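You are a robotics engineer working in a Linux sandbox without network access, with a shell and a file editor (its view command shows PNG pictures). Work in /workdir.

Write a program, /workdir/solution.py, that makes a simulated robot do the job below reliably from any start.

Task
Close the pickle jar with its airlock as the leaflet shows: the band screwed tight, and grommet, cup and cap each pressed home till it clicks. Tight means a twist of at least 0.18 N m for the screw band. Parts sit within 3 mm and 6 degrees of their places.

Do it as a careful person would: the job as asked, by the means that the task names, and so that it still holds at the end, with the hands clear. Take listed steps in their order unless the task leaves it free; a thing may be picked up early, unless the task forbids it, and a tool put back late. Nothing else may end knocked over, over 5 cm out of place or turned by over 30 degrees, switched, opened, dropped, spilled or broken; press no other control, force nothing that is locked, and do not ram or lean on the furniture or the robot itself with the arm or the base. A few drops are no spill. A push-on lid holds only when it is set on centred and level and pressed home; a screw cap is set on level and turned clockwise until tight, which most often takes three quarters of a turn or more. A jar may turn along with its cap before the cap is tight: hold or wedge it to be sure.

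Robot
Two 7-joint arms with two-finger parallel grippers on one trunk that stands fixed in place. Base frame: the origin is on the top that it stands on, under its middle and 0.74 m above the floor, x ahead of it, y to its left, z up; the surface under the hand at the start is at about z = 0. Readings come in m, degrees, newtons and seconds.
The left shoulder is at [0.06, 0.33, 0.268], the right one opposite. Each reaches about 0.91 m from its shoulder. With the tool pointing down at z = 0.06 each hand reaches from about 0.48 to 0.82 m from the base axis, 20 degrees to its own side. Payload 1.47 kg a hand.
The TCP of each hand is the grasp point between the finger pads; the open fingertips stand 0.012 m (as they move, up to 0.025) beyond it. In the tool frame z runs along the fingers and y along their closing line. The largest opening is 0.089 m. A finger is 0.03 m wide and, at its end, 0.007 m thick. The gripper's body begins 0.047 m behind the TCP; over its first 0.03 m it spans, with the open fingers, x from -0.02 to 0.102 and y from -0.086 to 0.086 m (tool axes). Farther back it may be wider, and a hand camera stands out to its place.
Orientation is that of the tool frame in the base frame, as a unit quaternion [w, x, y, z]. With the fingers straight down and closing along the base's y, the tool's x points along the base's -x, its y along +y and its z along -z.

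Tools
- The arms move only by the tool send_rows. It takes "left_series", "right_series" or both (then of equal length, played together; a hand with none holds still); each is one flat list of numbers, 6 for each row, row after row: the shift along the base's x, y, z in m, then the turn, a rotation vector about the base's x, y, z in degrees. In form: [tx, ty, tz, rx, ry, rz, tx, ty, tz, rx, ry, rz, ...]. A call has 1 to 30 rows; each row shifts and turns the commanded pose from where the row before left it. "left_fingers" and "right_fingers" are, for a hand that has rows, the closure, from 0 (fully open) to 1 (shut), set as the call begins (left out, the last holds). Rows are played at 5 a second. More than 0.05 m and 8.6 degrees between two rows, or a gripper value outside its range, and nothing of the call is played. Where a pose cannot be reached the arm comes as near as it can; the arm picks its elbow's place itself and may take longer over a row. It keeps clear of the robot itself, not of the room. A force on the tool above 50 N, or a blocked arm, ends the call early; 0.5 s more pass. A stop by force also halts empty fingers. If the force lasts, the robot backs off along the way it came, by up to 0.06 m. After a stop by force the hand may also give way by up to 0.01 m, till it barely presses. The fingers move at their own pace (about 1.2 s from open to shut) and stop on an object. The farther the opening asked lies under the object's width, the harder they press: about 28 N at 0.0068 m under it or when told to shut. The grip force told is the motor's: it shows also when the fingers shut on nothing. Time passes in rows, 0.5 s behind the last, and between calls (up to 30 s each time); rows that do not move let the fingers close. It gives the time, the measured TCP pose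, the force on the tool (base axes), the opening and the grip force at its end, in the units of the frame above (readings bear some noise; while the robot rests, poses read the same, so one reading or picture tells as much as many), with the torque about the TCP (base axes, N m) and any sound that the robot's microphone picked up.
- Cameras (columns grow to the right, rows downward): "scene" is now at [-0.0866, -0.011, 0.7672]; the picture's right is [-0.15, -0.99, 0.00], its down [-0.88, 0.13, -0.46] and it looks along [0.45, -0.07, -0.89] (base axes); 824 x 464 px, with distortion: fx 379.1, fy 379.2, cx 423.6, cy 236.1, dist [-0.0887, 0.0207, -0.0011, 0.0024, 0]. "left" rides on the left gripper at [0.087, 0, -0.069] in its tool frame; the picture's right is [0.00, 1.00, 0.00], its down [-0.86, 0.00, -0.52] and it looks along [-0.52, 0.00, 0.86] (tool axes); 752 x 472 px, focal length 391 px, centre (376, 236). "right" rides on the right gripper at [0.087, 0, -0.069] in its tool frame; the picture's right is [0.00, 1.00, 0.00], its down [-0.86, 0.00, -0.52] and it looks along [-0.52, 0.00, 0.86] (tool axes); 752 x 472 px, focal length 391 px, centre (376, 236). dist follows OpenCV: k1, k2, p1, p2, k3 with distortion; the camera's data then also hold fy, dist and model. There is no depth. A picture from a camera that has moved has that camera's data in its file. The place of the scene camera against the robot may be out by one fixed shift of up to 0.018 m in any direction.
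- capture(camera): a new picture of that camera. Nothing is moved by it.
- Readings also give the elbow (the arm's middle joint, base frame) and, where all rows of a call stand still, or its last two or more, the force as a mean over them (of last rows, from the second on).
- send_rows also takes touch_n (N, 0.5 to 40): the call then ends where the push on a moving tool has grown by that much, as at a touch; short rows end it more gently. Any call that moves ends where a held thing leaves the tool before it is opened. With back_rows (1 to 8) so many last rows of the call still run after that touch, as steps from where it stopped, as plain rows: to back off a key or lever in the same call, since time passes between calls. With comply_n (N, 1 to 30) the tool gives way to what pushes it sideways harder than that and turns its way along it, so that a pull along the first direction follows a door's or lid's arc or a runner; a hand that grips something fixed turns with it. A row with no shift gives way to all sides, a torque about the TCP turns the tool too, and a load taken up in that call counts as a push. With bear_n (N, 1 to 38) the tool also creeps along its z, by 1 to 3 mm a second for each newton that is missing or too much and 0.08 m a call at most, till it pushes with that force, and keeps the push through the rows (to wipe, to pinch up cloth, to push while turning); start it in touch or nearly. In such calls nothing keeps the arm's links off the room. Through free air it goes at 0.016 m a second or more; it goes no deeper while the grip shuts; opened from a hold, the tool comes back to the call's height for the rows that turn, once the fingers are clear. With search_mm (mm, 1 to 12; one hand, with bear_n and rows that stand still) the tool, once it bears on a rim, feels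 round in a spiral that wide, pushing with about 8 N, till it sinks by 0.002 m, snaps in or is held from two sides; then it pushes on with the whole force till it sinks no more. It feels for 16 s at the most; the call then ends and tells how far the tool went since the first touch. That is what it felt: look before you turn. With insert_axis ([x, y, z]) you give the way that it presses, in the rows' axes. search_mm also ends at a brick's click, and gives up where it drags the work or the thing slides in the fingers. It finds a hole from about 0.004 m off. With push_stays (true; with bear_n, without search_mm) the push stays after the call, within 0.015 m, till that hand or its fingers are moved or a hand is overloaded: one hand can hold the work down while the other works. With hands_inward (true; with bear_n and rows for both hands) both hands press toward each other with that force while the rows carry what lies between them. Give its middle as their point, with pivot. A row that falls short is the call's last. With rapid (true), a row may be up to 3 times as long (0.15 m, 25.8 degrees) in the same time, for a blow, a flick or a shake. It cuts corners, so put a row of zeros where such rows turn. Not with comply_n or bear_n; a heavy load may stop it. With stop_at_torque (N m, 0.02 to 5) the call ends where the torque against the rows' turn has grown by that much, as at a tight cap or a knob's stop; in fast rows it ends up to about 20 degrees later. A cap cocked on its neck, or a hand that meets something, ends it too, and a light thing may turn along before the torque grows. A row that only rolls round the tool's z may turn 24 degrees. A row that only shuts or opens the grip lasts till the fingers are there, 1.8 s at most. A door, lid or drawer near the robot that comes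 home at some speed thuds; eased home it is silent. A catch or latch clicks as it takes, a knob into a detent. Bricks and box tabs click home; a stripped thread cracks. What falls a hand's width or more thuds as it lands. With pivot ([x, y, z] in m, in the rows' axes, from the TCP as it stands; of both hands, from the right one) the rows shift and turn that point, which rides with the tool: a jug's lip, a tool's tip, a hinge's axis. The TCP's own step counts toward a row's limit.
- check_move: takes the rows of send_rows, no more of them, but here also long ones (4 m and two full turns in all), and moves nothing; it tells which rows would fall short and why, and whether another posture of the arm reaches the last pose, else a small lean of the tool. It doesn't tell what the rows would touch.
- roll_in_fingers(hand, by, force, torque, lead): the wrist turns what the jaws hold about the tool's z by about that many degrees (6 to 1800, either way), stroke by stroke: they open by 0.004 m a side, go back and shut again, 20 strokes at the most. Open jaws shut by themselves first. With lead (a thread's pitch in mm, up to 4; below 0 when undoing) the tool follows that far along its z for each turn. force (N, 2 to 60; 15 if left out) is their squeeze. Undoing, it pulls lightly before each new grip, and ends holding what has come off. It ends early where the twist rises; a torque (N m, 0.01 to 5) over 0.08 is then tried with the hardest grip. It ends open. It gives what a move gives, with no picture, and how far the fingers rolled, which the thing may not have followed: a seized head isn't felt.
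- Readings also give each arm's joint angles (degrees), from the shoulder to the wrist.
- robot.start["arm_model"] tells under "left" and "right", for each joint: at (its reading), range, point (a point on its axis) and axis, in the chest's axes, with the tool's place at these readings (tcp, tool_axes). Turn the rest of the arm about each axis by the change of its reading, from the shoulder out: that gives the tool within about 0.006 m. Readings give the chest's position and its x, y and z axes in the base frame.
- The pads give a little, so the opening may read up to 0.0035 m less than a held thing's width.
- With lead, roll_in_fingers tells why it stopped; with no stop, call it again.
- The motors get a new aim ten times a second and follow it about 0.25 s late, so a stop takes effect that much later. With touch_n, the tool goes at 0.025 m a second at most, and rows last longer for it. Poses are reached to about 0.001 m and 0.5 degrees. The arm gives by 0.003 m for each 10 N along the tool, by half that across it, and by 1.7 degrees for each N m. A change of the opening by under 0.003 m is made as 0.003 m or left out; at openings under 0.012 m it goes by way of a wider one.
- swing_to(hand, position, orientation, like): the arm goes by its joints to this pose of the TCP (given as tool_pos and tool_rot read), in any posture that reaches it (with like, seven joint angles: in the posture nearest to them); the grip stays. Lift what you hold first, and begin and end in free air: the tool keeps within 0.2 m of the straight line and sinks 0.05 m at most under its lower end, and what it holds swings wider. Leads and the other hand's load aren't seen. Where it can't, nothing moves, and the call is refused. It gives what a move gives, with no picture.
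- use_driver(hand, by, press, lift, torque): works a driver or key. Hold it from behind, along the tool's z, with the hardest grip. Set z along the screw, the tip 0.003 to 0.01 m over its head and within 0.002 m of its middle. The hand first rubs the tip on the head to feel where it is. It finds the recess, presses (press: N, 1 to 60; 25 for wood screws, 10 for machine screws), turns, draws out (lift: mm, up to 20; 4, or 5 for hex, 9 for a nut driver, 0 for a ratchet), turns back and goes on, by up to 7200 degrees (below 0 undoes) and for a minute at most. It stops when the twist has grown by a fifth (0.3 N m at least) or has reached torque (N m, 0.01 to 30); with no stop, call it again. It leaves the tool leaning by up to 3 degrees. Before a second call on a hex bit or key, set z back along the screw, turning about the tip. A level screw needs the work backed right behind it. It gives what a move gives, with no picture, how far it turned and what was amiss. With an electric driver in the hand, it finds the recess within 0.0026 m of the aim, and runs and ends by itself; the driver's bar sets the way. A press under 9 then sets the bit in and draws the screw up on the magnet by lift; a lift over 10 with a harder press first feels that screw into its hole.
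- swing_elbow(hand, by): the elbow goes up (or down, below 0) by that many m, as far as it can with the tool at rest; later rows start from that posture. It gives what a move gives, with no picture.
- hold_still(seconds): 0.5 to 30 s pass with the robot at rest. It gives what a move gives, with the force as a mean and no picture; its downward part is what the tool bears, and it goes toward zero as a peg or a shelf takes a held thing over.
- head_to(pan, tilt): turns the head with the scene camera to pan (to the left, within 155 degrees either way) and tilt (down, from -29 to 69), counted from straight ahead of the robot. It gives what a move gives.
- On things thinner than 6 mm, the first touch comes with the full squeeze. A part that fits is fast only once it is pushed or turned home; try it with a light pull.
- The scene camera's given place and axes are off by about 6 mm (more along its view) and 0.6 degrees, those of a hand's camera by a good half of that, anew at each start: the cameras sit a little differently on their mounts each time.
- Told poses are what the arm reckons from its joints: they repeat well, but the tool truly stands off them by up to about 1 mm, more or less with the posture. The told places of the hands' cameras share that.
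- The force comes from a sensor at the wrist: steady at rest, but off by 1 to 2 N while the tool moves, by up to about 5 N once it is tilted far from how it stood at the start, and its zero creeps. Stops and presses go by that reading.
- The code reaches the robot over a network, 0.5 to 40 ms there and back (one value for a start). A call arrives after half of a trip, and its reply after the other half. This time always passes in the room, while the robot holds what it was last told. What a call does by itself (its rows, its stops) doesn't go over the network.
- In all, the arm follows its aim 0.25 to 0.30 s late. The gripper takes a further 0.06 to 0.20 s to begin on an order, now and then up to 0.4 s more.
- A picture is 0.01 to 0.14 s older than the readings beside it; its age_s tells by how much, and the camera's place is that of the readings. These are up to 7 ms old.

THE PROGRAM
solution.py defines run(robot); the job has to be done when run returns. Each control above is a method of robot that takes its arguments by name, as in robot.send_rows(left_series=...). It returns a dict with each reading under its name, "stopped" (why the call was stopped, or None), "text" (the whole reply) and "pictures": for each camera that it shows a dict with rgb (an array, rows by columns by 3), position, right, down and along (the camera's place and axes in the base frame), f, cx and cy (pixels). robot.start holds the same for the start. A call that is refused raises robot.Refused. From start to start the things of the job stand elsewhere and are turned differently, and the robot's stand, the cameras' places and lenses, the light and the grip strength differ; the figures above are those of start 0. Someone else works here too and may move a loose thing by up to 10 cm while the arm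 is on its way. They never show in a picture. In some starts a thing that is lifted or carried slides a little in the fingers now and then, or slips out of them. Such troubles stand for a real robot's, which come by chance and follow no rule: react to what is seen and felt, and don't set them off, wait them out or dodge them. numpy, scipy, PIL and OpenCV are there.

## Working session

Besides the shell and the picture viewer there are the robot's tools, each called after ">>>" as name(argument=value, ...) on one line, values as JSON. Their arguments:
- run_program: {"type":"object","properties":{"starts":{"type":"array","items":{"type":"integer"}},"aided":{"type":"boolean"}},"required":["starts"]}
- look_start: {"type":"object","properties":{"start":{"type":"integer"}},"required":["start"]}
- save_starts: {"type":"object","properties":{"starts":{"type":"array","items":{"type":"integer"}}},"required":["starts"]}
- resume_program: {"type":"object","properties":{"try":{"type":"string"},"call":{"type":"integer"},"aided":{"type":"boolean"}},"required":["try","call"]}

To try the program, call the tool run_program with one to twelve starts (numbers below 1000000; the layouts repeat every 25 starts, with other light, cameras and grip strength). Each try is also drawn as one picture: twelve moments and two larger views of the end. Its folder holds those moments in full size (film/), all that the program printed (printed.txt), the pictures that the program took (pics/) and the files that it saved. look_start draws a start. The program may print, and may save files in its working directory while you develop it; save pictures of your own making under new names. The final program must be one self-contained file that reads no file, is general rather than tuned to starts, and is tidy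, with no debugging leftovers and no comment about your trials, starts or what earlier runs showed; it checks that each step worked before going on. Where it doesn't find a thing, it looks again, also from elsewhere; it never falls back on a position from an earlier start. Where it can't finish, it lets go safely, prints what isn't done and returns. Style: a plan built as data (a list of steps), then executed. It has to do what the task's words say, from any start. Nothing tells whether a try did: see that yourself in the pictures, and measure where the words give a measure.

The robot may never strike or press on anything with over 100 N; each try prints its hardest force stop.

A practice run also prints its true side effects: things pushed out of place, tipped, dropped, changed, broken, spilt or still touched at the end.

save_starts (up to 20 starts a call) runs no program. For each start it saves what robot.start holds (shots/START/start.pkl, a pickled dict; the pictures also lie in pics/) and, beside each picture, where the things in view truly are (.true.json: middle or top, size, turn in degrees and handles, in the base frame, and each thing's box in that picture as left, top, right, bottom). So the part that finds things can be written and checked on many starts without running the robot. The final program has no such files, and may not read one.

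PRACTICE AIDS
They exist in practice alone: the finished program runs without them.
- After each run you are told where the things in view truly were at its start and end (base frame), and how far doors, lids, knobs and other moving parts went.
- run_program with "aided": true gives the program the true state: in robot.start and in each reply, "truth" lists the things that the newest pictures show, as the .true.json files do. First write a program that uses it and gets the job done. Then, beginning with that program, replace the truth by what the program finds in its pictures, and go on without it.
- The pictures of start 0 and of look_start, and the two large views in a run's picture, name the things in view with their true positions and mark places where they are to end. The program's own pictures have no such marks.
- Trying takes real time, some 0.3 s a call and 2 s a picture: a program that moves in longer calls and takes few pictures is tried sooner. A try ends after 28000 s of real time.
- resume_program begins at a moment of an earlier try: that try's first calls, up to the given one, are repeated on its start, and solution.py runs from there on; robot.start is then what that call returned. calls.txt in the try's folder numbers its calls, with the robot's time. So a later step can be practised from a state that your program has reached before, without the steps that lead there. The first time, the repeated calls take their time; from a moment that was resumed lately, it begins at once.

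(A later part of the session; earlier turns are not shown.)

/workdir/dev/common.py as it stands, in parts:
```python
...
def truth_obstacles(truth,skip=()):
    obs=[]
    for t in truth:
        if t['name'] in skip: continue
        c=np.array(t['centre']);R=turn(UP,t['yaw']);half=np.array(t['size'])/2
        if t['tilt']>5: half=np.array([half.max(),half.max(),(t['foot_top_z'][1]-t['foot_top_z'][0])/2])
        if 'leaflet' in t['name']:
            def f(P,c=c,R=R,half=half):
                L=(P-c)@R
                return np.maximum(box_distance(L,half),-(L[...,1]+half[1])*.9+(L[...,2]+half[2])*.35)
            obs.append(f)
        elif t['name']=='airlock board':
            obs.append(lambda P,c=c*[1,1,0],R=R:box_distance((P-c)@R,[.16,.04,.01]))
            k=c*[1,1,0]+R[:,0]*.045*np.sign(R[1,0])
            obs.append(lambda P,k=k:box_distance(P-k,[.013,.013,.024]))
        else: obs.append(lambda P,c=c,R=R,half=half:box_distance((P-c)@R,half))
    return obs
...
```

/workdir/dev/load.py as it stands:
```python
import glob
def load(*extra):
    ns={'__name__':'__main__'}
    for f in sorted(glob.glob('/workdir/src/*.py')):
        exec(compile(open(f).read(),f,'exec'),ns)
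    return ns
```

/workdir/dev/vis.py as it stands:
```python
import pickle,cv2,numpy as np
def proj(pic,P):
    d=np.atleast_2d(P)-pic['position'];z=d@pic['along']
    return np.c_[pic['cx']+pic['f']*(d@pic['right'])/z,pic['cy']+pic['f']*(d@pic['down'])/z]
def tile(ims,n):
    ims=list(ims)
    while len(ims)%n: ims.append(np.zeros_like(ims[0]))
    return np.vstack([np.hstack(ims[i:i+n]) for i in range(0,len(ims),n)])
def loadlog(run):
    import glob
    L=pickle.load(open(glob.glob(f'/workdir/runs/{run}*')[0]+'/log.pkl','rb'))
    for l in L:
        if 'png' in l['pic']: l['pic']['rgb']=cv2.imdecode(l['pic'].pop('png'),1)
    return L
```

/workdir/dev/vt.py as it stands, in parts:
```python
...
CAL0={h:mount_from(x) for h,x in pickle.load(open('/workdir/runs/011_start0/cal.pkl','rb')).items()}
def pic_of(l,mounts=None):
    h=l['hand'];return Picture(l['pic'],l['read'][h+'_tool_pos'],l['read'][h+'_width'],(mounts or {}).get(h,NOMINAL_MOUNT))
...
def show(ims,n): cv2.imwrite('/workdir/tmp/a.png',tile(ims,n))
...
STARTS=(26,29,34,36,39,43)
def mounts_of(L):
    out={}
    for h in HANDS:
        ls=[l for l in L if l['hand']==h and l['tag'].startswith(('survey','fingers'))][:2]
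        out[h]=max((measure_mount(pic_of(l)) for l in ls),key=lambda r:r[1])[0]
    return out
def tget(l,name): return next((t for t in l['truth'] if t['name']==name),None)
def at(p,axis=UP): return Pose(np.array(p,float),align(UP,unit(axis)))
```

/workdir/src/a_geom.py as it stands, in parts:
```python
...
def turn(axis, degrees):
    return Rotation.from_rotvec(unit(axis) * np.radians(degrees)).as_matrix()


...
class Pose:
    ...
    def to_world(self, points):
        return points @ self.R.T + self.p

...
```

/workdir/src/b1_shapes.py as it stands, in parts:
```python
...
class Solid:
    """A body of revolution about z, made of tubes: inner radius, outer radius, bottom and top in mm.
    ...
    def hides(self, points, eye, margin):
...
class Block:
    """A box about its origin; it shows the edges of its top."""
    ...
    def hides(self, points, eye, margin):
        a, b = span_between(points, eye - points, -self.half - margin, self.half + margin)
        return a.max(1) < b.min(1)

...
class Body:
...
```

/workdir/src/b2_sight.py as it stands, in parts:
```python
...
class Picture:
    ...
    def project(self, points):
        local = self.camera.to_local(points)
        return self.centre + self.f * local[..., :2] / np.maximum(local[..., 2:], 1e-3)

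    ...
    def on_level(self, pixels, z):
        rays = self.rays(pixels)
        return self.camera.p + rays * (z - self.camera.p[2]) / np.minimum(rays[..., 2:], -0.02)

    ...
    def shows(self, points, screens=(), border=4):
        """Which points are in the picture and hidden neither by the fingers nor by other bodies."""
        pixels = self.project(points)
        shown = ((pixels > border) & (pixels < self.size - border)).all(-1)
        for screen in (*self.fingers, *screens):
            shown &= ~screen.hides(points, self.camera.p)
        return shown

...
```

View /workdir/tmp/a.png

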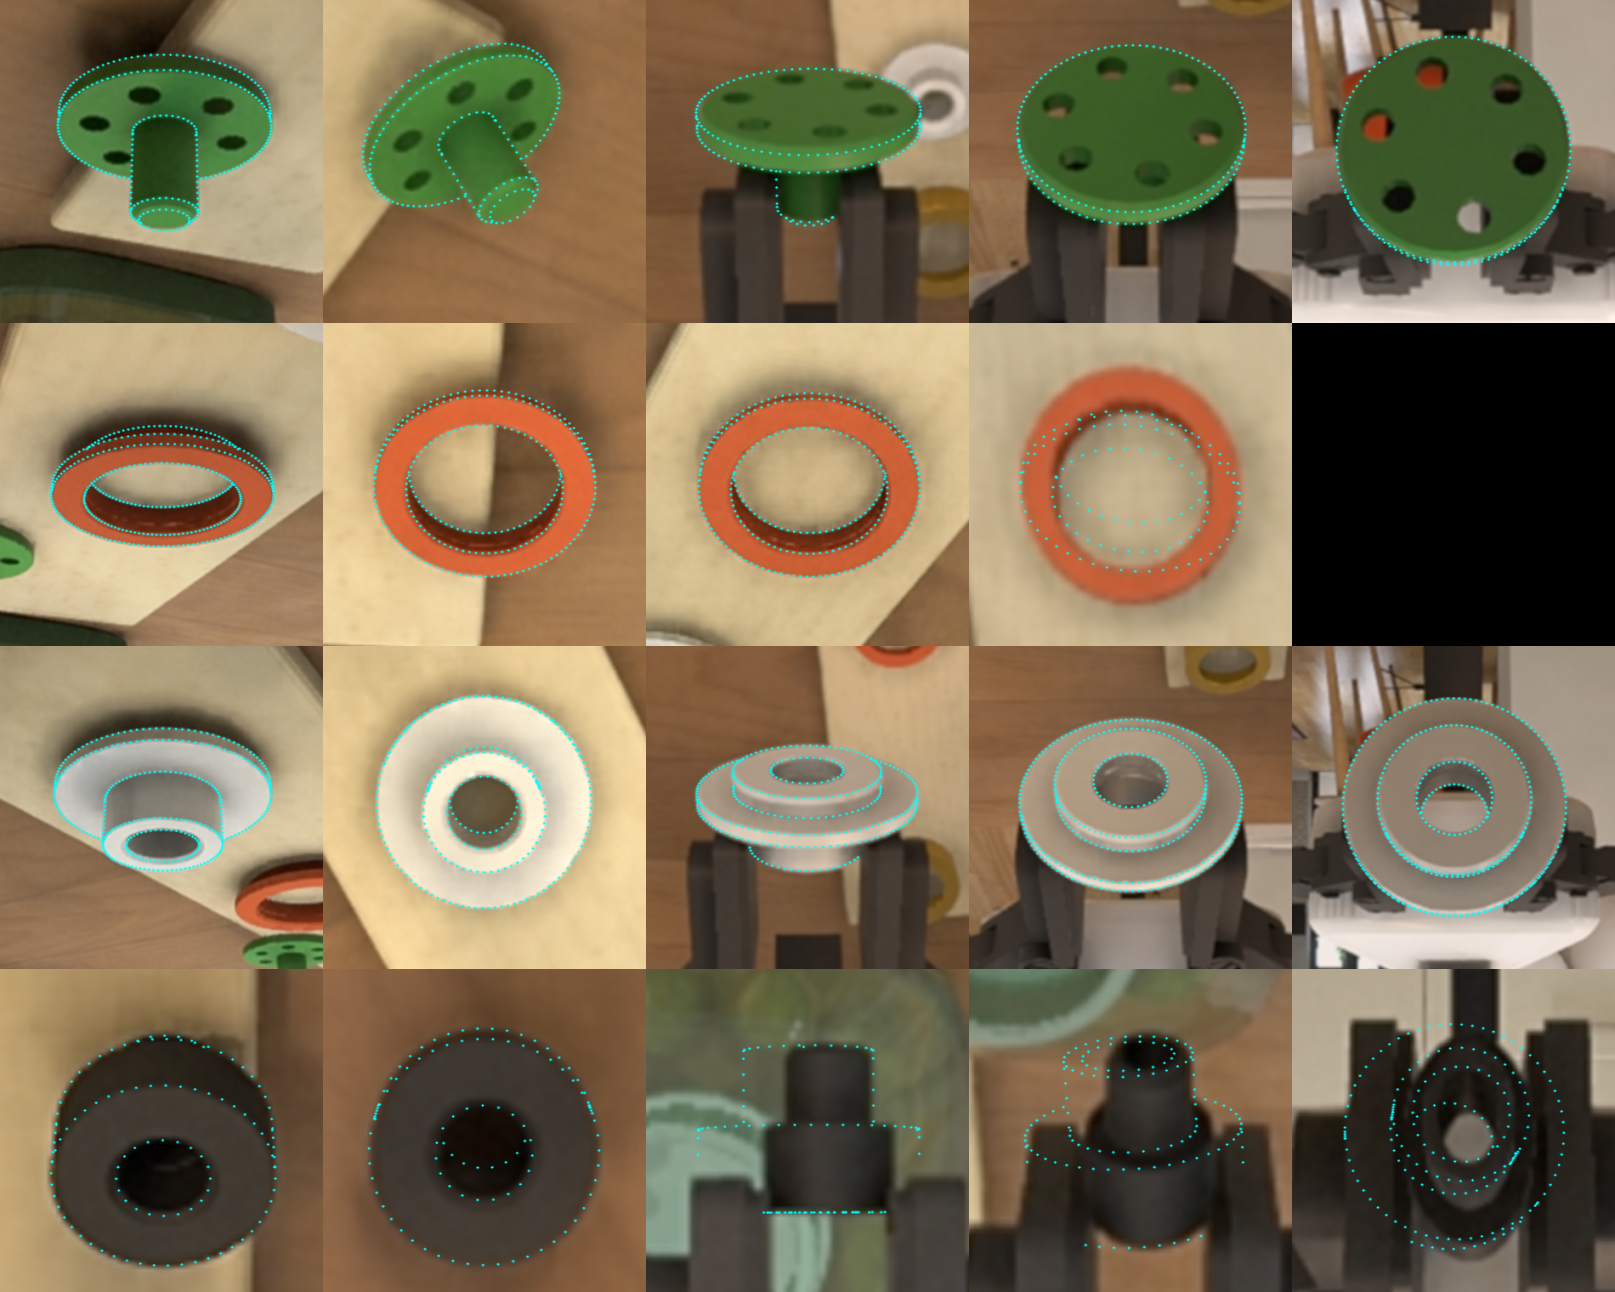

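>>> run_program(starts=[52,53,56,58,60,62,65,66,69,71,73,74], aided=true)

```text
start 52: the program ran to its end; ended at 104 s after 73 calls; force stops 0; side effects: none; picture: runs/026_start52/film.png
truly, at the start (base frame, m): pickle jar middle [0.227, -0.164, 0.07], turned -104.0 degrees; pickle guard middle [0.265, -0.041, 0.021], turned -19.0 degrees; rubber seal middle [0.232, 0.065, 0.014], turned -90.0 degrees; airlock lid middle [0.232, 0.145, 0.019], turned -90.0 degrees; screw band middle [0.232, 0.227, 0.019], turned -90.0 degrees; rubber grommet middle [0.263, -0.267, 0.019], turned 169.0 degrees; airlock cup middle [0.345, -0.246, 0.019], turned -129.0 degrees; vented cap middle [0.317, -0.517, 0.007], turned -167.0 degrees; airlock leaflet middle [0.529, -0.116, 0.133], turned -85.0 degrees; airlock board middle [0.232, -0.405, 0.012], turned -90.0 degrees; lid board middle [0.232, 0.105, 0.005], turned -90.0 degrees
truly, at the end (base frame, m): pickle jar middle [0.227, -0.164, 0.07], turned -104.0 degrees; pickle guard middle [0.265, -0.041, 0.021], turned -19.0 degrees; rubber seal middle [0.232, 0.065, 0.014], turned -90.0 degrees; airlock lid middle [0.232, 0.145, 0.019], turned -90.0 degrees; floating bell middle [0.232, -0.44, 0.026], turned -90.0 degrees; screw band middle [0.232, 0.227, 0.019], turned -90.0 degrees; rubber grommet middle [0.263, -0.267, 0.019], turned 169.0 degrees; airlock cup middle [0.345, -0.246, 0.019], turned -129.0 degrees; vented cap middle [0.317, -0.517, 0.007], turned -167.0 degrees; airlock leaflet middle [0.529, -0.116, 0.133], turned -85.0 degrees; airlock board middle [0.232, -0.405, 0.012], turned -90.0 degrees; lid board middle [0.232, 0.105, 0.005], turned -90.0 degrees
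park True
OFF [-81.   0.  -9.  95.   0.  85.   0.] [-32.  -1.  -7. 100.  -1.  83.  -9.] [-52.  -1.  12. 100.  -0.  83.  -9.]

start 53: the program ran to its end; ended at 98 s after 71 calls; force stops 0; side effects: none; picture: runs/026_start53/film.png
truly, at the start (base frame, m): pickle jar middle [0.325, -0.195, 0.07], turned 156.0 degrees; pickle guard middle [0.206, -0.102, 0.021], turned 8.0 degrees; rubber seal middle [0.232, 0.015, 0.014], turned -90.0 degrees; airlock lid middle [0.232, 0.095, 0.019], turned -90.0 degrees; floating bell middle [0.242, -0.481, 0.026], turned -90.0 degrees; screw band middle [0.232, 0.177, 0.019], turned -90.0 degrees; rubber grommet middle [0.297, -0.427, 0.009], turned -37.0 degrees; airlock cup middle [0.272, -0.353, 0.029], turned 40.0 degrees; vented cap middle [0.248, -0.609, 0.015], turned -99.0 degrees; airlock leaflet middle [0.539, -0.274, 0.133], turned -96.0 degrees; lid board middle [0.232, 0.055, 0.005], turned -90.0 degrees; airlock board middle [0.243, -0.446, 0.012], turned -90.0 degrees
truly, at the end (base frame, m): pickle jar middle [0.325, -0.195, 0.07], turned 156.0 degrees; pickle guard middle [0.206, -0.102, 0.021], turned 8.0 degrees; rubber seal middle [0.232, 0.015, 0.014], turned -90.0 degrees; airlock lid middle [0.232, 0.095, 0.019], turned -90.0 degrees; floating bell middle [0.242, -0.481, 0.026], turned -90.0 degrees; screw band middle [0.232, 0.177, 0.019], turned -90.0 degrees; rubber grommet middle [0.297, -0.427, 0.009], turned -37.0 degrees; airlock cup middle [0.272, -0.353, 0.029], turned 40.0 degrees; vented cap middle [0.248, -0.609, 0.015], turned -99.0 degrees; airlock leaflet middle [0.539, -0.274, 0.133], turned -96.0 degrees; airlock board middle [0.243, -0.446,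 0.012], turned -90.0 degrees; lid board middle [0.232, 0.055, 0.005], turned -90.0 degrees
park True
OFF [-81.   0.  -9.  95.   0.  85.   0.] [-30.   2.  -7. 102.   0.  78.   3.] [-50.   2.  14. 102.  -0.  78.   4.]

start 56: the program ran to its end; ended at 131 s after 88 calls; force stops 0; side effects: none; picture: runs/026_start56/film.png
truly, at the start (base frame, m): pickle jar middle [0.286, -0.143, 0.07], turned 177.0 degrees; pickle guard middle [0.243, -0.04, 0.021], turned -108.0 degrees; rubber seal middle [0.246, 0.064, 0.014], turned -88.0 degrees; airlock lid middle [0.243, 0.144, 0.019], turned -88.0 degrees; floating bell middle [0.214, -0.22, 0.01], turned -7.0 degrees; screw band middle [0.241, 0.226, 0.019], turned -88.0 degrees; rubber grommet middle [0.345, -0.287, 0.009], turned -25.0 degrees; airlock cup middle [0.23, -0.309, 0.029], turned 138.0 degrees; airlock leaflet middle [0.533, -0.165, 0.133], turned -90.0 degrees; lid board middle [0.244, 0.104, 0.005], turned -88.0 degrees; airlock board middle [0.24, -0.401, 0.012], turned -89.0 degrees
truly, at the end (base frame, m): pickle jar middle [0.286, -0.143, 0.07], turned 177.0 degrees; pickle guard middle [0.243, -0.04, 0.021], turned -108.0 degrees; rubber seal middle [0.246, 0.064, 0.014], turned -88.0 degrees; airlock lid middle [0.243, 0.144, 0.019], turned -88.0 degrees; floating bell middle [0.214, -0.22, 0.01], turned -7.0 degrees; screw band middle [0.241, 0.226, 0.019], turned -88.0 degrees; rubber grommet middle [0.345, -0.287, 0.009], turned -25.0 degrees; airlock cup middle [0.23, -0.309, 0.029], turned 138.0 degrees; vented cap middle [0.201, -0.547, 0.014], turned 35.0 degrees; airlock leaflet middle [0.533, -0.165, 0.133], turned -90.0 degrees; lid board middle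 [0.244, 0.104, 0.005], turned -88.0 degrees; airlock board middle [0.24, -0.401, 0.012], turned -89.0 degrees
park True
OFF [ 54. -56. -19. 151. -11. -84.  47.] [ 79. -64. -28. 153.  37. -86.  39.] [ 61. -57. -24. 156.  38. -76.  55.]

start 58: the program ran to its end; ended at 102 s after 75 calls; force stops 0; side effects: none; picture: runs/026_start58/film.png
truly, at the start (base frame, m): pickle jar middle [0.294, -0.151, 0.07], turned -89.0 degrees; pickle guard middle [0.28, -0.044, 0.021], turned -101.0 degrees; rubber seal middle [0.267, 0.068, 0.014], turned -91.0 degrees; airlock lid middle [0.268, 0.148, 0.019], turned -91.0 degrees; screw band middle [0.269, 0.23, 0.019], turned -91.0 degrees; rubber grommet middle [0.308, -0.258, 0.009], turned 127.0 degrees; airlock cup middle [0.296, -0.364, 0.019], turned -78.0 degrees; vented cap middle [0.307, -0.462, 0.007], turned 29.0 degrees; airlock leaflet middle [0.545, -0.149, 0.133], turned -77.0 degrees; lid board middle [0.267, 0.108, 0.005], turned -91.0 degrees; airlock board middle [0.232, -0.405, 0.012], turned -90.0 degrees
truly, at the end (base frame, m): pickle jar middle [0.294, -0.151, 0.07], turned -89.0 degrees; pickle guard middle [0.28, -0.044, 0.021], turned -101.0 degrees; rubber seal middle [0.267, 0.068, 0.014], turned -91.0 degrees; airlock lid middle [0.268, 0.148, 0.019], turned -91.0 degrees; floating bell middle [0.232, -0.44, 0.026], turned -90.0 degrees; screw band middle [0.269, 0.23, 0.019], turned -91.0 degrees; rubber grommet middle [0.308, -0.258, 0.009], turned 127.0 degrees; airlock cup middle [0.296, -0.364, 0.019], turned -78.0 degrees; vented cap middle [0.307, -0.462, 0.007], turned 29.0 degrees; airlock leaflet middle [0.545, -0.149, 0.133], turned -77.0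 degrees; airlock board middle [0.232, -0.405, 0.012], turned -90.0 degrees; lid board middle [0.267, 0.108, 0.005], turned -91.0 degrees
park True

start 60: the program ran to its end; ended at 112 s after 74 calls; force stops 0; side effects: none; picture: runs/026_start60/film.png
truly, at the start (base frame, m): pickle jar middle [0.287, -0.199, 0.07], turned 97.0 degrees; pickle guard middle [0.182, -0.022, 0.021], turned -162.0 degrees; rubber seal middle [0.207, 0.047, 0.014], turned -82.0 degrees; airlock lid middle [0.196, 0.126, 0.019], turned -82.0 degrees; screw band middle [0.185, 0.207, 0.019], turned -82.0 degrees; airlock cup middle [0.286, -0.434, 0.019], turned 49.0 degrees; vented cap middle [0.264, -0.545, 0.007], turned -16.0 degrees; airlock leaflet middle [0.491, -0.28, 0.133], turned -91.0 degrees; airlock board middle [0.182, -0.455, 0.012], turned -90.0 degrees; lid board middle [0.202, 0.086, 0.005], turned -82.0 degrees
truly, at the end (base frame, m): pickle jar middle [0.287, -0.199, 0.07], turned 97.0 degrees; pickle guard middle [0.182, -0.022, 0.021], turned -162.0 degrees; rubber seal middle [0.207, 0.047, 0.014], turned -82.0 degrees; airlock lid middle [0.196, 0.126, 0.019], turned -82.0 degrees; floating bell middle [0.182, -0.49, 0.026], turned -90.0 degrees; screw band middle [0.185, 0.207, 0.019], turned -82.0 degrees; rubber grommet middle [0.212, -0.338, 0.019], turned -45.0 degrees; airlock cup middle [0.286, -0.434, 0.019], turned 49.0 degrees; vented cap middle [0.264, -0.545, 0.007], turned -16.0 degrees; airlock leaflet middle [0.491, -0.28, 0.133], turned -91.0 degrees; lid board middle [0.202, 0.086, 0.005], turned -82.0 degrees; airlock board middle [0.182, -0.455, 0.012], turned -90.0 degrees
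park True
OFF [-82.   0.  -8.  95.  -0.  85.   0.] [-43.  -1.  -7. 106.   0.  75.   2.] [-59.  -1.   9. 106.   0.  75.   2.]
OFF [-59.  -1.   9. 106.   0.  75.   2.] [ -5.  -1.  -5. 117.   0.  66.   5.] [-36.  -1.  26. 117.   1.  66.   4.]
OFF [-36.  -1.  26. 117.   1.  66.   4.] [ 34.  -2.  -4. 128.   1.  56.   7.] [ 20.  -2.   9. 128.   1.  56.   7.]

start 62: the program ran to its end; ended at 106 s after 74 calls; force stops 0; side effects: none; picture: runs/026_start62/film.png
truly, at the start (base frame, m): pickle jar middle [0.316, -0.155, 0.07], turned -6.0 degrees; pickle guard middle [0.279, -0.047, 0.018], turned -79.0 degrees; rubber seal middle [0.187, -0.008, 0.012], turned 60.0 degrees; airlock lid middle [0.232, 0.145, 0.019], turned -90.0 degrees; screw band middle [0.232, 0.227, 0.019], turned -90.0 degrees; rubber grommet middle [0.285, -0.3, 0.009], turned -92.0 degrees; airlock cup middle [0.346, -0.314, 0.019], turned 19.0 degrees; airlock leaflet middle [0.519, -0.225, 0.133], turned -93.0 degrees; airlock board middle [0.232, -0.405, 0.012], turned -90.0 degrees; lid board middle [0.232, 0.105, 0.005], turned -90.0 degrees
truly, at the end (base frame, m): pickle jar middle [0.316, -0.155, 0.07], turned -6.0 degrees; pickle guard middle [0.332, -0.045, 0.011], turned -81.0 degrees; rubber seal middle [0.187, -0.008, 0.012], turned 60.0 degrees; airlock lid middle [0.232, 0.145, 0.019], turned -90.0 degrees; floating bell middle [0.232, -0.44, 0.026], turned -90.0 degrees; screw band middle [0.232, 0.227, 0.019], turned -90.0 degrees; rubber grommet middle [0.285, -0.3, 0.009], turned -92.0 degrees; airlock cup middle [0.346, -0.314, 0.019], turned 19.0 degrees; vented cap middle [0.228, -0.572, 0.014], turned 8.0 degrees; airlock leaflet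 middle [0.519, -0.225, 0.133], turned -93.0 degrees; lid board middle [0.232, 0.105, 0.005], turned -90.0 degrees; airlock board middle [0.232, -0.405, 0.012], turned -90.0 degrees
park True

start 65: the program crashed; ended at 40 s after 25 calls; force stops 0; side effects: none; picture: runs/026_start65/film.png
truly, at the start (base frame, m): pickle jar middle [0.193, 0.102, 0.07], turned -88.0 degrees; pickle guard middle [0.217, 0.213, 0.021], turned 111.0 degrees; rubber seal middle [0.182, 0.315, 0.014], turned -90.0 degrees; airlock lid middle [0.182, 0.395, 0.019], turned -90.0 degrees; floating bell middle [0.235, -0.174, 0.01], turned -93.0 degrees; rubber grommet middle [0.255, -0.092, 0.009], turned -69.0 degrees; airlock cup middle [0.27, -0.136, 0.019], turned 86.0 degrees; vented cap middle [0.251, -0.283, 0.007], turned 132.0 degrees; airlock leaflet middle [0.511, 0.095, 0.133], turned -73.0 degrees; airlock board middle [0.174, -0.142, 0.012], turned -91.0 degrees; vacuum jar lid middle [0.859, -0.084, 0.271], turned to 0.0 degrees (shut 0.0, open 100.0); vacuum storage jar middle [0.86, -0.074, 0.211], turned 0.0 degrees
truly, at the end (base frame, m): pickle jar middle [0.193, 0.102, 0.07], turned -88.0 degrees; pickle guard middle [0.217, 0.213, 0.021], turned 111.0 degrees; rubber seal middle [0.182, 0.315, 0.014], turned -90.0 degrees; airlock lid middle [0.182, 0.395, 0.019], turned -90.0 degrees; floating bell middle [0.235, -0.174, 0.01], turned -93.0 degrees; screw band middle [0.182, 0.477, 0.019], turned -90.0 degrees; rubber grommet middle [0.255, -0.092, 0.009], turned -69.0 degrees; airlock cup middle [0.27, -0.136, 0.019], turned 86.0 degrees; vented cap middle [0.251, -0.283, 0.007], turned 132.0 degrees; airlock board middle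 [0.174, -0.142, 0.012], turned -91.0 degrees; airlock leaflet middle [0.511, 0.095, 0.133], turned -73.0 degrees
truly, parts that move: vacuum jar lid turns from 0 (shut) to 100 (open) degrees: 0 at the start, 0 to 0 on the way, 0 at the end
OFF [-43.  -5. -16. 101.  -4.  82. -35.] [-90.   0.   0.  95.   0.  85.   0.] [-58.   0. -32.  95.   0.  85.   0.]
park True
Traceback (most recent call last):
  File "solution.py", line 26, in run
    sp=d.space(h);o=[]
  File "/workdir/dev/common.py", line 35, in space
    def space(s,h,skip=()): return Space(h,truth_obstacles(s.truth.values(),skip),s.rig.posture(OTHER[h]))
                                           ~~~~~~~~~~~~~~~^^^^^^^^^^^^^^^^^^^^^^^
  File "/workdir/dev/common.py", line 15, in truth_obstacles
    c=np.array(t['centre']);R=turn(UP,t['yaw']);half=np.array(t['size'])/2
                                      ~^^^^^^^
KeyError: 'yaw'

start 66: the program ran to its end; ended at 122 s after 75 calls; force stops 0; side effects: none; picture: runs/026_start66/film.png
truly, at the start (base frame, m): pickle jar middle [0.155, -0.003, 0.07], turned 117.0 degrees; pickle guard middle [0.197, 0.132, 0.021], turned -76.0 degrees; rubber seal middle [0.221, 0.224, 0.014], turned -85.0 degrees; airlock lid middle [0.214, 0.304, 0.019], turned -85.0 degrees; floating bell middle [0.182, -0.29, 0.026], turned -90.0 degrees; screw band middle [0.207, 0.386, 0.019], turned -85.0 degrees; rubber grommet middle [0.268, -0.163, 0.009], turned -22.0 degrees; airlock cup middle [0.202, -0.131, 0.029], turned -69.0 degrees; vented cap middle [0.182, -0.365, 0.017], turned -90.0 degrees; airlock leaflet middle [0.489, -0.016, 0.133], turned -109.0 degrees; airlock board middle [0.182, -0.255, 0.012], turned -90.0 degrees
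truly, at the end (base frame, m): pickle jar middle [0.155, -0.003, 0.07], turned 117.0 degrees; pickle guard middle [0.197, 0.132, 0.021], turned -76.0 degrees; rubber seal middle [0.221, 0.224, 0.014], turned -85.0 degrees; airlock lid middle [0.214, 0.304, 0.019], turned -85.0 degrees; floating bell middle [0.182, -0.29, 0.026], turned -90.0 degrees; screw band middle [0.207, 0.386, 0.019], turned -85.0 degrees; rubber grommet middle [0.268, -0.163, 0.009], turned -22.0 degrees; airlock cup middle [0.202, -0.131, 0.029], turned -69.0 degrees; vented cap middle [0.182, -0.365, 0.017], turned -90.0 degrees; airlock board middle [0.182, -0.255, 0.012], turned -90.0 degrees; airlock leaflet middle [0.489, -0.016, 0.133], turned -109.0 degrees; lid board middle [0.217, 0.264, 0.005], turned -85.0 degrees
park True

start 69: the program ran to its end; ended at 116 s after 76 calls; force stops 0; side effects: none; picture: runs/026_start69/film.png
truly, at the start (base frame, m): pickle jar middle [0.284, -0.137, 0.07], turned -76.0 degrees; pickle guard middle [0.15, -0.013, 0.021], turned -115.0 degrees; rubber seal middle [0.232, 0.007, 0.011], turned 140.0 degrees; airlock lid middle [0.182, 0.145, 0.019], turned -90.0 degrees; floating bell middle [0.182, -0.44, 0.026], turned -90.0 degrees; screw band middle [0.182, 0.227, 0.019], turned -90.0 degrees; rubber grommet middle [0.23, -0.28, 0.01], turned -24.0 degrees; airlock cup middle [0.26, -0.348, 0.019], turned 132.0 degrees; vented cap middle [0.25, -0.547, 0.007], turned -148.0 degrees; airlock leaflet middle [0.482, -0.214, 0.133], turned -90.0 degrees
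truly, at the end (base frame, m): pickle jar middle [0.284, -0.137, 0.07], turned -76.0 degrees; pickle guard middle [0.15, -0.013, 0.021], turned -115.0 degrees; rubber seal middle [0.232, 0.007, 0.011], turned 140.0 degrees; airlock lid middle [0.182, 0.145, 0.019], turned -90.0 degrees; floating bell middle [0.17, -0.509, 0.026], turned -96.0 degrees; screw band middle [0.182, 0.227, 0.019], turned -90.0 degrees; rubber grommet middle [0.23, -0.28, 0.01], turned -24.0 degrees; airlock cup middle [0.26, -0.348, 0.019], turned 132.0 degrees; vented cap middle [0.25, -0.547, 0.007], turned -148.0 degrees; airlock leaflet middle [0.482, -0.214, 0.133], turned -90.0 degrees; lid board middle [0.182, 0.105, 0.005], turned -90.0 degrees; airlock board middle [0.182, -0.405, 0.012], turned -90.0 degrees
truly, parts that move: vacuum jar lid turns from 0 (shut) to 100 (open) degrees: 0 at the start, 0 to 0 on the way, 0 at the end
park True

start 71: the program ran to its end; ended at 125 s after 87 calls; force stops 0; side effects: none; picture: runs/026_start71/film.png
truly, at the start (base frame, m): pickle jar middle [0.277, -0.112, 0.07], turned 85.0 degrees; pickle guard middle [0.251, -0.013, 0.018], turned 169.0 degrees; rubber seal middle [0.243, 0.115, 0.014], turned -90.0 degrees; airlock lid middle [0.243, 0.195, 0.019], turned -90.0 degrees; floating bell middle [0.167, -0.187, 0.01], turned 58.0 degrees; screw band middle [0.243, 0.277, 0.019], turned -90.0 degrees; rubber grommet middle [0.237, -0.281, 0.019], turned 113.0 degrees; airlock cup middle [0.284, -0.35, 0.019], turned 178.0 degrees; airlock leaflet middle [0.527, -0.094, 0.133], turned -98.0 degrees; airlock board middle [0.225, -0.352, 0.012], turned -90.0 degrees; lid board middle [0.243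, 0.155, 0.005], turned -90.0 degrees
truly, at the end (base frame, m): pickle jar middle [0.277, -0.112, 0.07], turned 85.0 degrees; pickle guard middle [0.251, -0.013, 0.018], turned 169.0 degrees; rubber seal middle [0.243, 0.115, 0.014], turned -90.0 degrees; airlock lid middle [0.243, 0.195, 0.019], turned -90.0 degrees; floating bell middle [0.167, -0.187, 0.01], turned 58.0 degrees; screw band middle [0.243, 0.277, 0.019], turned -90.0 degrees; rubber grommet middle [0.237, -0.281, 0.019], turned 113.0 degrees; airlock cup middle [0.284, -0.35, 0.019], turned 178.0 degrees; vented cap middle [0.246, -0.504, 0.017], turned 27.0 degrees; airlock leaflet middle [0.527, -0.094, 0.133], turned -98.0 degrees; airlock board middle [0.225, -0.352, 0.012], turned -90.0 degrees; lid board middle [0.243, 0.155, 0.005], turned -90.0 degrees
park True
OFF [ 97. -59.  -6. 151. -22.  99. 124.] [109. -72. -18. 136.  10.  54. 118.] [ 81. -64. -11. 134.  38.  65.  96.]
OFF [ 81. -64. -11. 134.  38.  65.  96.] [121. -86. -30. 122.  43.   8. 112.] [ 57. -42. -36. 118. 109.  70.  95.]
OFF [ 57. -42. -36. 118. 109.  70.  95.] [133. -99. -43. 107.  76. -38. 106.] [ 61.  -4. -60. 116. 121.  56. 144.]

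start 73: the program ran to its end; ended at 123 s after 83 calls; force stops 0; side effects: none; picture: runs/026_start73/film.png
truly, at the start (base frame, m): pickle jar middle [0.287, -0.155, 0.07], turned -90.0 degrees; pickle guard middle [0.277, -0.062, 0.017], turned 90.0 degrees; rubber seal middle [0.186, 0.0, 0.011], turned 79.0 degrees; airlock lid middle [0.232, 0.145, 0.019], turned -90.0 degrees; floating bell middle [0.185, -0.234, 0.016], turned -76.0 degrees; screw band middle [0.232, 0.227, 0.019], turned -90.0 degrees; rubber grommet middle [0.336, -0.297, 0.009], turned 113.0 degrees; airlock cup middle [0.203, -0.317, 0.029], turned 141.0 degrees; vented cap middle [0.307, -0.564, 0.007], turned -130.0 degrees; airlock leaflet middle [0.558, -0.134, 0.133], turned -88.0 degrees; lid board middle [0.232, 0.105, 0.005], turned -90.0 degrees; airlock board middle [0.232, -0.405, 0.012], turned -90.0 degrees
truly, at the end (base frame, m): pickle jar middle [0.341, -0.163, 0.07], turned -88.0 degrees; pickle guard middle [0.277, -0.062, 0.017], turned 90.0 degrees; rubber seal middle [0.186, 0.0, 0.011], turned 79.0 degrees; airlock lid middle [0.232, 0.145, 0.019], turned -90.0 degrees; floating bell middle [0.185, -0.234, 0.016], turned -76.0 degrees; screw band middle [0.232, 0.227, 0.019], turned -90.0 degrees; rubber grommet middle [0.336, -0.297, 0.009], turned 113.0 degrees; airlock cup middle [0.203, -0.317, 0.029], turned 141.0 degrees; vented cap middle [0.307, -0.564, 0.007], turned -130.0 degrees; airlock leaflet middle [0.558, -0.134, 0.133], turned -88.0 degrees; lid board middle [0.232, 0.105, 0.005], turned -90.0 degrees; airlock board middle [0.232, -0.405, 0.012], turned -90.0 degrees
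park True
OFF [-81.   0.  -9.  95.  -0.  85.   0.] [-33.   0.  -6.  98.  -0.  83.   1.] [-52.   0.  13.  98.  -0.  83.   0.]
OFF [-52.   0.  13.  98.  -0.  83.   0.] [ 14.   1.  -4. 102.  -0.  80.   1.] [-23.   1.  34. 102.  -0.  80.   1.]

start 74: the program ran to its end; ended at 108 s after 73 calls; force stops 0; side effects: none; picture: runs/026_start74/film.png
truly, at the start (base frame, m): pickle jar middle [0.205, -0.217, 0.07], turned -94.0 degrees; pickle guard middle [0.197, -0.105, 0.021], turned 126.0 degrees; rubber seal middle [0.224, 0.017, 0.014], turned -85.0 degrees; airlock lid middle [0.216, 0.097, 0.019], turned -85.0 degrees; floating bell middle [0.234, -0.483, 0.016], turned 139.0 degrees; screw band middle [0.208, 0.179, 0.019], turned -85.0 degrees; rubber grommet middle [0.179, -0.37, 0.019], turned 159.0 degrees; airlock cup middle [0.263, -0.373, 0.019], turned -52.0 degrees; vented cap middle [0.248, -0.578, 0.007], turned 165.0 degrees; airlock leaflet middle [0.509, -0.267, 0.133], turned -75.0 degrees; airlock board middle [0.182, -0.455, 0.012], turned -90.0 degrees; filter jug middle [0.854, -0.06, 0.235], turned 0.0 degrees; lid board middle [0.22, 0.057, 0.005], turned -85.0 degrees
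truly, at the end (base frame, m): pickle jar middle [0.287, -0.195, 0.07], turned -95.0 degrees; pickle guard middle [0.197, -0.105, 0.021], turned 126.0 degrees; rubber seal middle [0.224, 0.017, 0.014], turned -85.0 degrees; airlock lid middle [0.216, 0.097, 0.019], turned -85.0 degrees; floating bell middle [0.234, -0.483, 0.016], turned 139.0 degrees; screw band middle [0.208, 0.179, 0.019], turned -85.0 degrees; rubber grommet middle [0.179, -0.37, 0.019], turned 159.0 degrees; airlock cup middle [0.263, -0.373, 0.019], turned -52.0 degrees; vented cap middle [0.248, -0.578, 0.007], turned 165.0 degrees; airlock leaflet middle [0.509, -0.267, 0.133], turned -75.0 degrees; lid board middle [0.22, 0.057, 0.005], turned -85.0 degrees; airlock board middle [0.182, -0.455, 0.012], turned -90.0 degrees
park True
OFF [-86.   0.  -4.  95.   0.  85.  -0.] [-47.  -3.  -3. 103.   0.  81.   3.] [-63.  -3.  13. 103.   1.  81.   2.]
```

```bash
cd /workdir/dev
cat > q.py <<'E'
from vt import *
for n,name in ((62,'pickle guard'),(69,'floating bell'),(73,'pickle jar'),(74,'pickle jar')):
    L=loadlog(f'026_start{n}');last=None
    for l in L:
        t=tget(l,name)
        if t and t['centre']!=last: last=t['centre'];print(n,l['tag'],l['read']['time_s'],last,l['read'][l['hand']+'_tool_pos'])
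        elif t: prev=(l['tag'],l['read']['time_s']);print('     same',prev) if n==73 else None
E
python3 q.py; sed -i "s/        if t\['name'\] in skip: continue/        if t['name'] in skip or 'yaw' not in t: continue/" common.py
```

```text
62 survey|0 4.7 [0.279, -0.047, 0.018] [0.2602, 0.0002, 0.3165]
62 pickle guard|35|90 81.3 [0.332, -0.045, 0.011] [0.2784, -0.0639, 0.1107]
69 survey|0 4.2 [0.182, -0.44, 0.026] [0.2603, -0.0002, 0.3163]
69 floating bell|10|270 59.0 [0.17, -0.509, 0.026] [0.1822, -0.4624, 0.1172]
73 survey|0 4.5 [0.287, -0.155, 0.07] [0.2608, -0.0004, 0.3171]
     same ('survey|0.22', 5.9)
     same ('fingers', 7.3)
     same ('survey|0.45', 15.7)
     same ('survey|-0.55', 23.9)
     same ('survey|-0.33', 25.8)
     same ('fingers', 27.9)
     same ('survey|-0.1', 37.0)
     same ('rubber grommet|10|330', 39.6)
     same ('rubber grommet|35|240', 43.7)
     same ('airlock cup|10|330', 47.8)
     same ('airlock cup|10|60', 55.7)
73 floating bell|35|210 60.8 [0.341, -0.163, 0.07] [0.2008, -0.225, 0.1085]
     same ('floating bell|35|0', 67.0)
     same ('vented cap|35|30', 74.2)
     same ('vented cap|35|120', 77.4)
     same ('pickle jar|35|180', 80.9)
     same ('pickle jar|35|270', 83.2)
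     same ('pickle guard|35|120', 97.8)
     same ('pickle guard|35|240', 103.5)
     same ('rubber seal|35|240', 105.5)
     same ('rubber seal|35|150', 108.8)
     same ('airlock lid|35|180', 110.2)
     same ('airlock lid|35|90', 112.5)
     same ('screw band|35|120', 113.8)
     same ('screw band|10|30', 116.9)
     same ('pickle jar|35|330', 120.5)
     same ('pickle jar|10|60', 123.3)
74 survey|0 4.7 [0.205, -0.217, 0.07] [0.2617, -0.0002, 0.3166]
74 rubber grommet|10|300 39.5 [0.287, -0.195, 0.07] [0.1899, -0.3893, 0.1102]
```

```bash
cd /workdir/dev; cat >> vt.py <<'E'
ALL=[f'025_start{n}' for n in STARTS]+[f'026_start{n}' for n in (52,53,56,58,60,62,65,66,69,71,73,74)]
SH={'pickle guard':Solid((0,19.55,0,3.1),(0,5.9,0,20.2),(0,5.1,0,21)),'rubber seal':Solid((17,19.3,0,7.7),(17,24,5.3,7.7)),
'airlock lid':Solid((7.85,16,0,7),(7.85,24,4.2,7),(7.85,12.85,0,17.9)),'screw band':Solid((25,27.4,0,16.9),(18.35,27.4,15.2,16.9)),
'rubber grommet':Solid((4.8,6.8,0,16.8),(4.8,11.4,8.1,16.8)),'floating bell':Solid((6.7,10.35,0,30.4),(0,10.35,28,30.4)),
'vented cap':Solid((19.4,22.05,0,11.9),(0,21.25,9.4,13)),'airlock cup':Solid((0,4.3,0,22),(0,19,20.2,22.2),(17.2,19,20.2,68))}
E
cat > q.py <<'E'
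from vt import *
import matplotlib;matplotlib.use('Agg');import matplotlib.pyplot as plt
E
python3 q.py 2>&1 | tail -1
cat > colors.py <<'E'
from vt import *
out=[]
for run in ALL:
    L=loadlog(run);M=mounts_of(L)
    for l in L:
        p=pic_of(l,M);H,W=p.rgb.shape[:2]
        uv=np.stack(np.meshgrid(np.arange(0,W,2),np.arange(0,H,2)),-1).reshape(-1,2)
        rays=p.rays(uv);rgb=p.rgb[uv[:,1],uv[:,0]];lab=np.full(len(uv),-1)
        G=p.on_level(uv,0);free=p.shows(G)&(G[:,0]>.13)&(G[:,0]<.36)&(np.abs(G[:,1])<.62)
        lab[free]=0
        for t in sorted(l['truth'],key=lambda t:-max(t.get('size',[0]))):
            if 'yaw' not in t: continue
            c=np.array(t['centre']);n=t['name']
            if n in SH:
                k=3+list(SH).index(n);S=SH[n]
                near=Body(Block(*[max(t['size'])*1.3]*3),at(c)).hides(G,p.camera.p);lab[near]=-1
                if t['tilt']>3: m=Body(Block(*[.4*min(t['size'])]*3),at(c)).hides(G,p.camera.p)&(n in('airlock cup','floating bell'))
                else: m=Body(S,at(c)).hides(G,p.camera.p,-1*MM if n!='rubber seal' and n!='screw band' else -.75*MM)
                lab[m&p.shows(G)]=k
            elif n in('pickle jar','lid board','airlock board','airlock leaflet'):
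                b=Body(Block(*t['size']),Pose(c,turn(UP,t['yaw'])));lab[b.hides(G,p.camera.p,.004)]=-1
                if 'leaf' not in n: lab[b.hides(G,p.camera.p,-.012 if 'jar' in n else -.004)&p.shows(G)&((n!='airlock board'))]=1 if 'jar' in n else 2
        # jar occlusion
        t=tget(l,'pickle jar')
        if t:
            b=Body(Block(*t['size']),Pose(np.array(t['centre']),turn(UP,t['yaw'])));lab[b.hides(G,p.camera.p,.002)&(lab!=1)]=-1
        out.append((run,l['hand'],l['tag'],{k:rgb[lab==k][np.random.permutation((lab==k).sum())[:150]] for k in range(11)}))
pickle.dump(out,open('../tmp/col.pkl','wb'))
E
time python3 colors.py
cat > q.py <<'E'
import pickle,numpy as np,cv2
from vis import tile
np.set_printoptions(precision=2,suppress=True,linewidth=150)
O=pickle.load(open('../tmp/col.pkl','rb'))
names='table jar board guard seal lid band grommet bell cap cup'.split()
ref={}
for r,h,t,d in O:
    if t.startswith('survey'): ref.setdefault((r,h),[]).append(np.median(np.log(d[0]+8),0))
A=np.array([np.median(v,0) for v in ref.values()]);print('table',np.exp(A.mean(0))-8,'std L,a,b',A[:,1].std(),(A[:,0]-A[:,1]).std(),(A[:,2]-A[:,1]).std(),'within',np.mean([np.std(np.array(v)-np.array(v)[:,1:2],0) for v in ref.values()],0),np.mean([np.std(np.array(v)[:,1]) for v in ref.values()]))
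im=np.full((700,1500,3),40,np.uint8)
cols=[(60,90,140),(90,130,90),(150,210,240),(0,220,0),(0,120,255),(255,255,255),(0,220,255),(255,0,255),(255,80,0),(0,0,255),(255,255,120)]
for k in (0,1,2,3,4,6,8,9,10,5,7):
    X=np.vstack([np.log(d[k]+8)-(np.median(ref[r,h],0)-A.mean(0)) for r,h,t,d in O]);X=X[np.random.permutation(len(X))[:4000]]
    a,b,l=X[:,0]-X[:,1],X[:,2]-X[:,1],X.max(1)
    print(names[k],len(X),'a',np.percentile(a,[5,25,50,75,95]),'b',np.percentile(b,[5,25,50,75,95]),'V',np.exp(np.percentile(l,[5,25,50,75,95])).round()-8)
    for x,y,z in zip(a,b,l):
        cv2.circle(im,(int(330+x*300),int(250-y*260)),1,cols[k],-1);cv2.circle(im,(int(1250+y*260),int(690-(z-2.5)*220)),1,cols[k],-1)
cv2.imwrite('../tmp/a.png',im)
E
python3 q.py
```

```text
ModuleNotFoundError: No module named 'matplotlib'
table [130.83  87.35  52.41] std L,a,b 0.09023134 0.04009917 0.03451919 within [0.01 0.   0.01] 0.048800662
table 4000 a [0.31 0.35 0.37 0.38 0.41] b [-0.51 -0.47 -0.45 -0.42 -0.37] V [ 92. 111. 124. 136. 152.]
jar 4000 a [-0.14  0.02  0.1   0.16  0.33] b [-0.64 -0.53 -0.45 -0.34 -0.21] V [ 57.  67.  79.  98. 140.]
board 4000 a [0.09 0.15 0.16 0.17 0.19] b [-0.37 -0.35 -0.33 -0.32 -0.29] V [180. 205. 218. 230. 247.]
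guard 4000 a [-0.66 -0.58 -0.51 -0.4  -0.13] b [-1.05 -0.87 -0.8  -0.73 -0.59] V [ 54.  91. 114. 130. 148.]
seal 4000 a [0.68 0.86 0.9  0.92 1.  ] b [-0.75 -0.63 -0.6  -0.56 -0.49] V [ 92. 171. 193. 208. 227.]
band 4000 a [0.24 0.31 0.35 0.37 0.41] b [-1.2  -1.01 -0.94 -0.86 -0.63] V [ 82. 106. 123. 148. 211.]
bell 4000 a [-0.51 -0.39 -0.24 -0.15  0.02] b [0.08 0.23 0.36 0.43 0.5 ] V [ 55.  73. 115. 146. 169.]
cap 4000 a [0.73 0.93 1.11 1.19 1.26] b [-0.46 -0.28 -0.25 -0.23 -0.2 ] V [ 78. 160. 188. 208. 224.]
cup 4000 a [-0.09 -0.07 -0.06 -0.04 -0.01] b [-0.07 -0.04 -0.02 -0.01  0.01] V [118. 146. 159. 169. 184.]
lid 4000 a [0.02 0.06 0.07 0.09 0.12] b [-0.18 -0.14 -0.11 -0.09 -0.06] V [ 93. 166. 200. 222. 246.]
grommet 4000 a [0.07 0.1  0.12 0.15 0.23] b [-0.32 -0.19 -0.15 -0.12 -0.07] V [ 7. 29. 44. 50. 58.]
real	8m24.362s
user	9m10.938s
sys	0m2.951s
```

View /workdir/tmp/a.png

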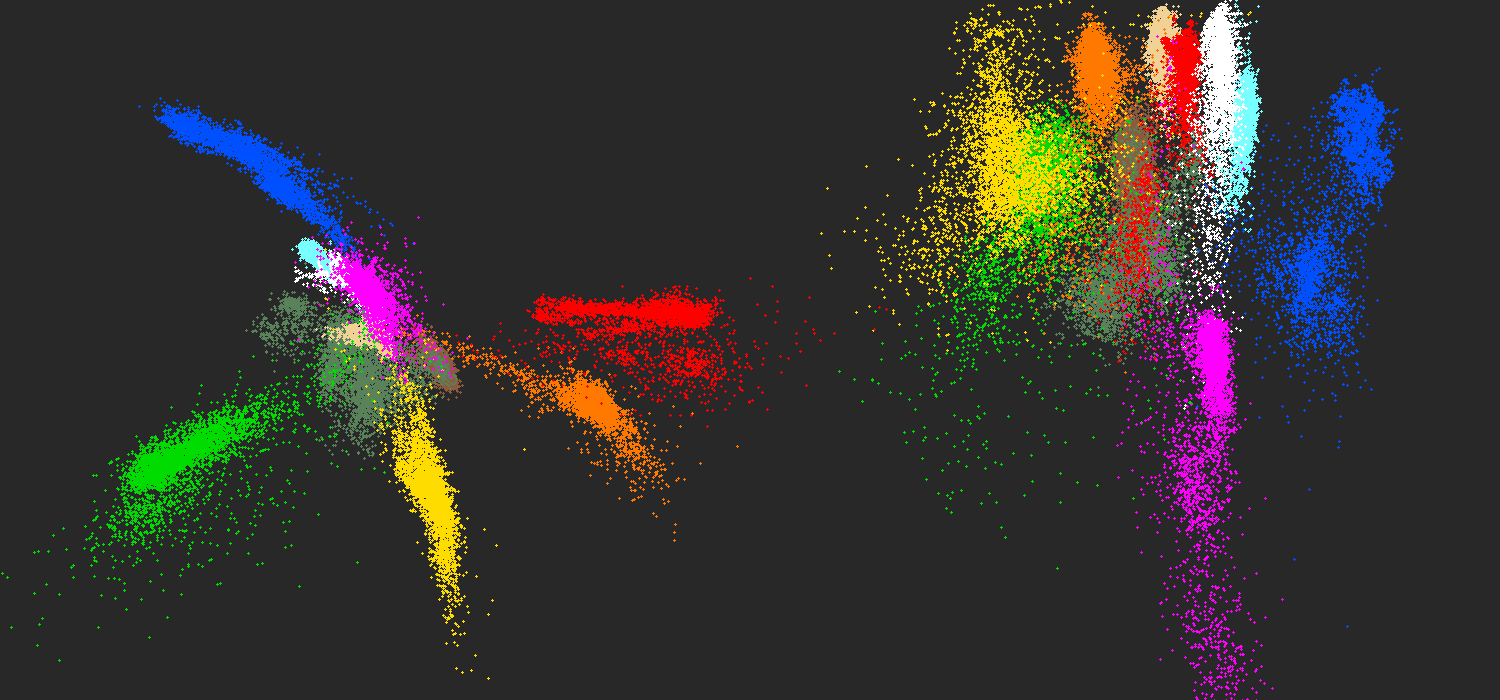

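```bash
cd /workdir/dev; cat > q.py <<'E'
from vt import *
L=[l for l in loadlog('011') if l['tag'].startswith('pickle jar')]
def ring(a,z,n=4.5):
    t=np.radians(np.arange(0,360,3));c,s=np.cos(t),np.sin(t);r=a/(np.abs(c)**n+np.abs(s)**n)**(1/n)
    return np.c_[r*c,r*s,z+0*t]
J=Pose(np.array([.244,-.091,0]),turn(UP,-93))
ims=[]
S=[l for l in loadlog('011') if l['tag'] in('pickle guard|62|240','airlock cup|62|240','rubber seal|62|240','airlock lid|62|240','rubber seal|62|300','pickle guard|62|300')]
for l in [L[0],L[6],L[7]]+S[:3]:
    p=pic_of(l,CAL0);im=(255*(p.rgb[...,::-1].clip(0,255)/255)**.7).astype(np.uint8).copy()
    for a,z in((.0565,.003),(.0565,.09),(.05,.108)):
        for u in p.project(J.to_world(ring(a,z))): cv2.circle(im,(int(u[0]),int(u[1])),1,(255,255,0),-1)
    ims.append(im)
show(ims,2)
E
python3 q.py
```

```text
(no output)
```

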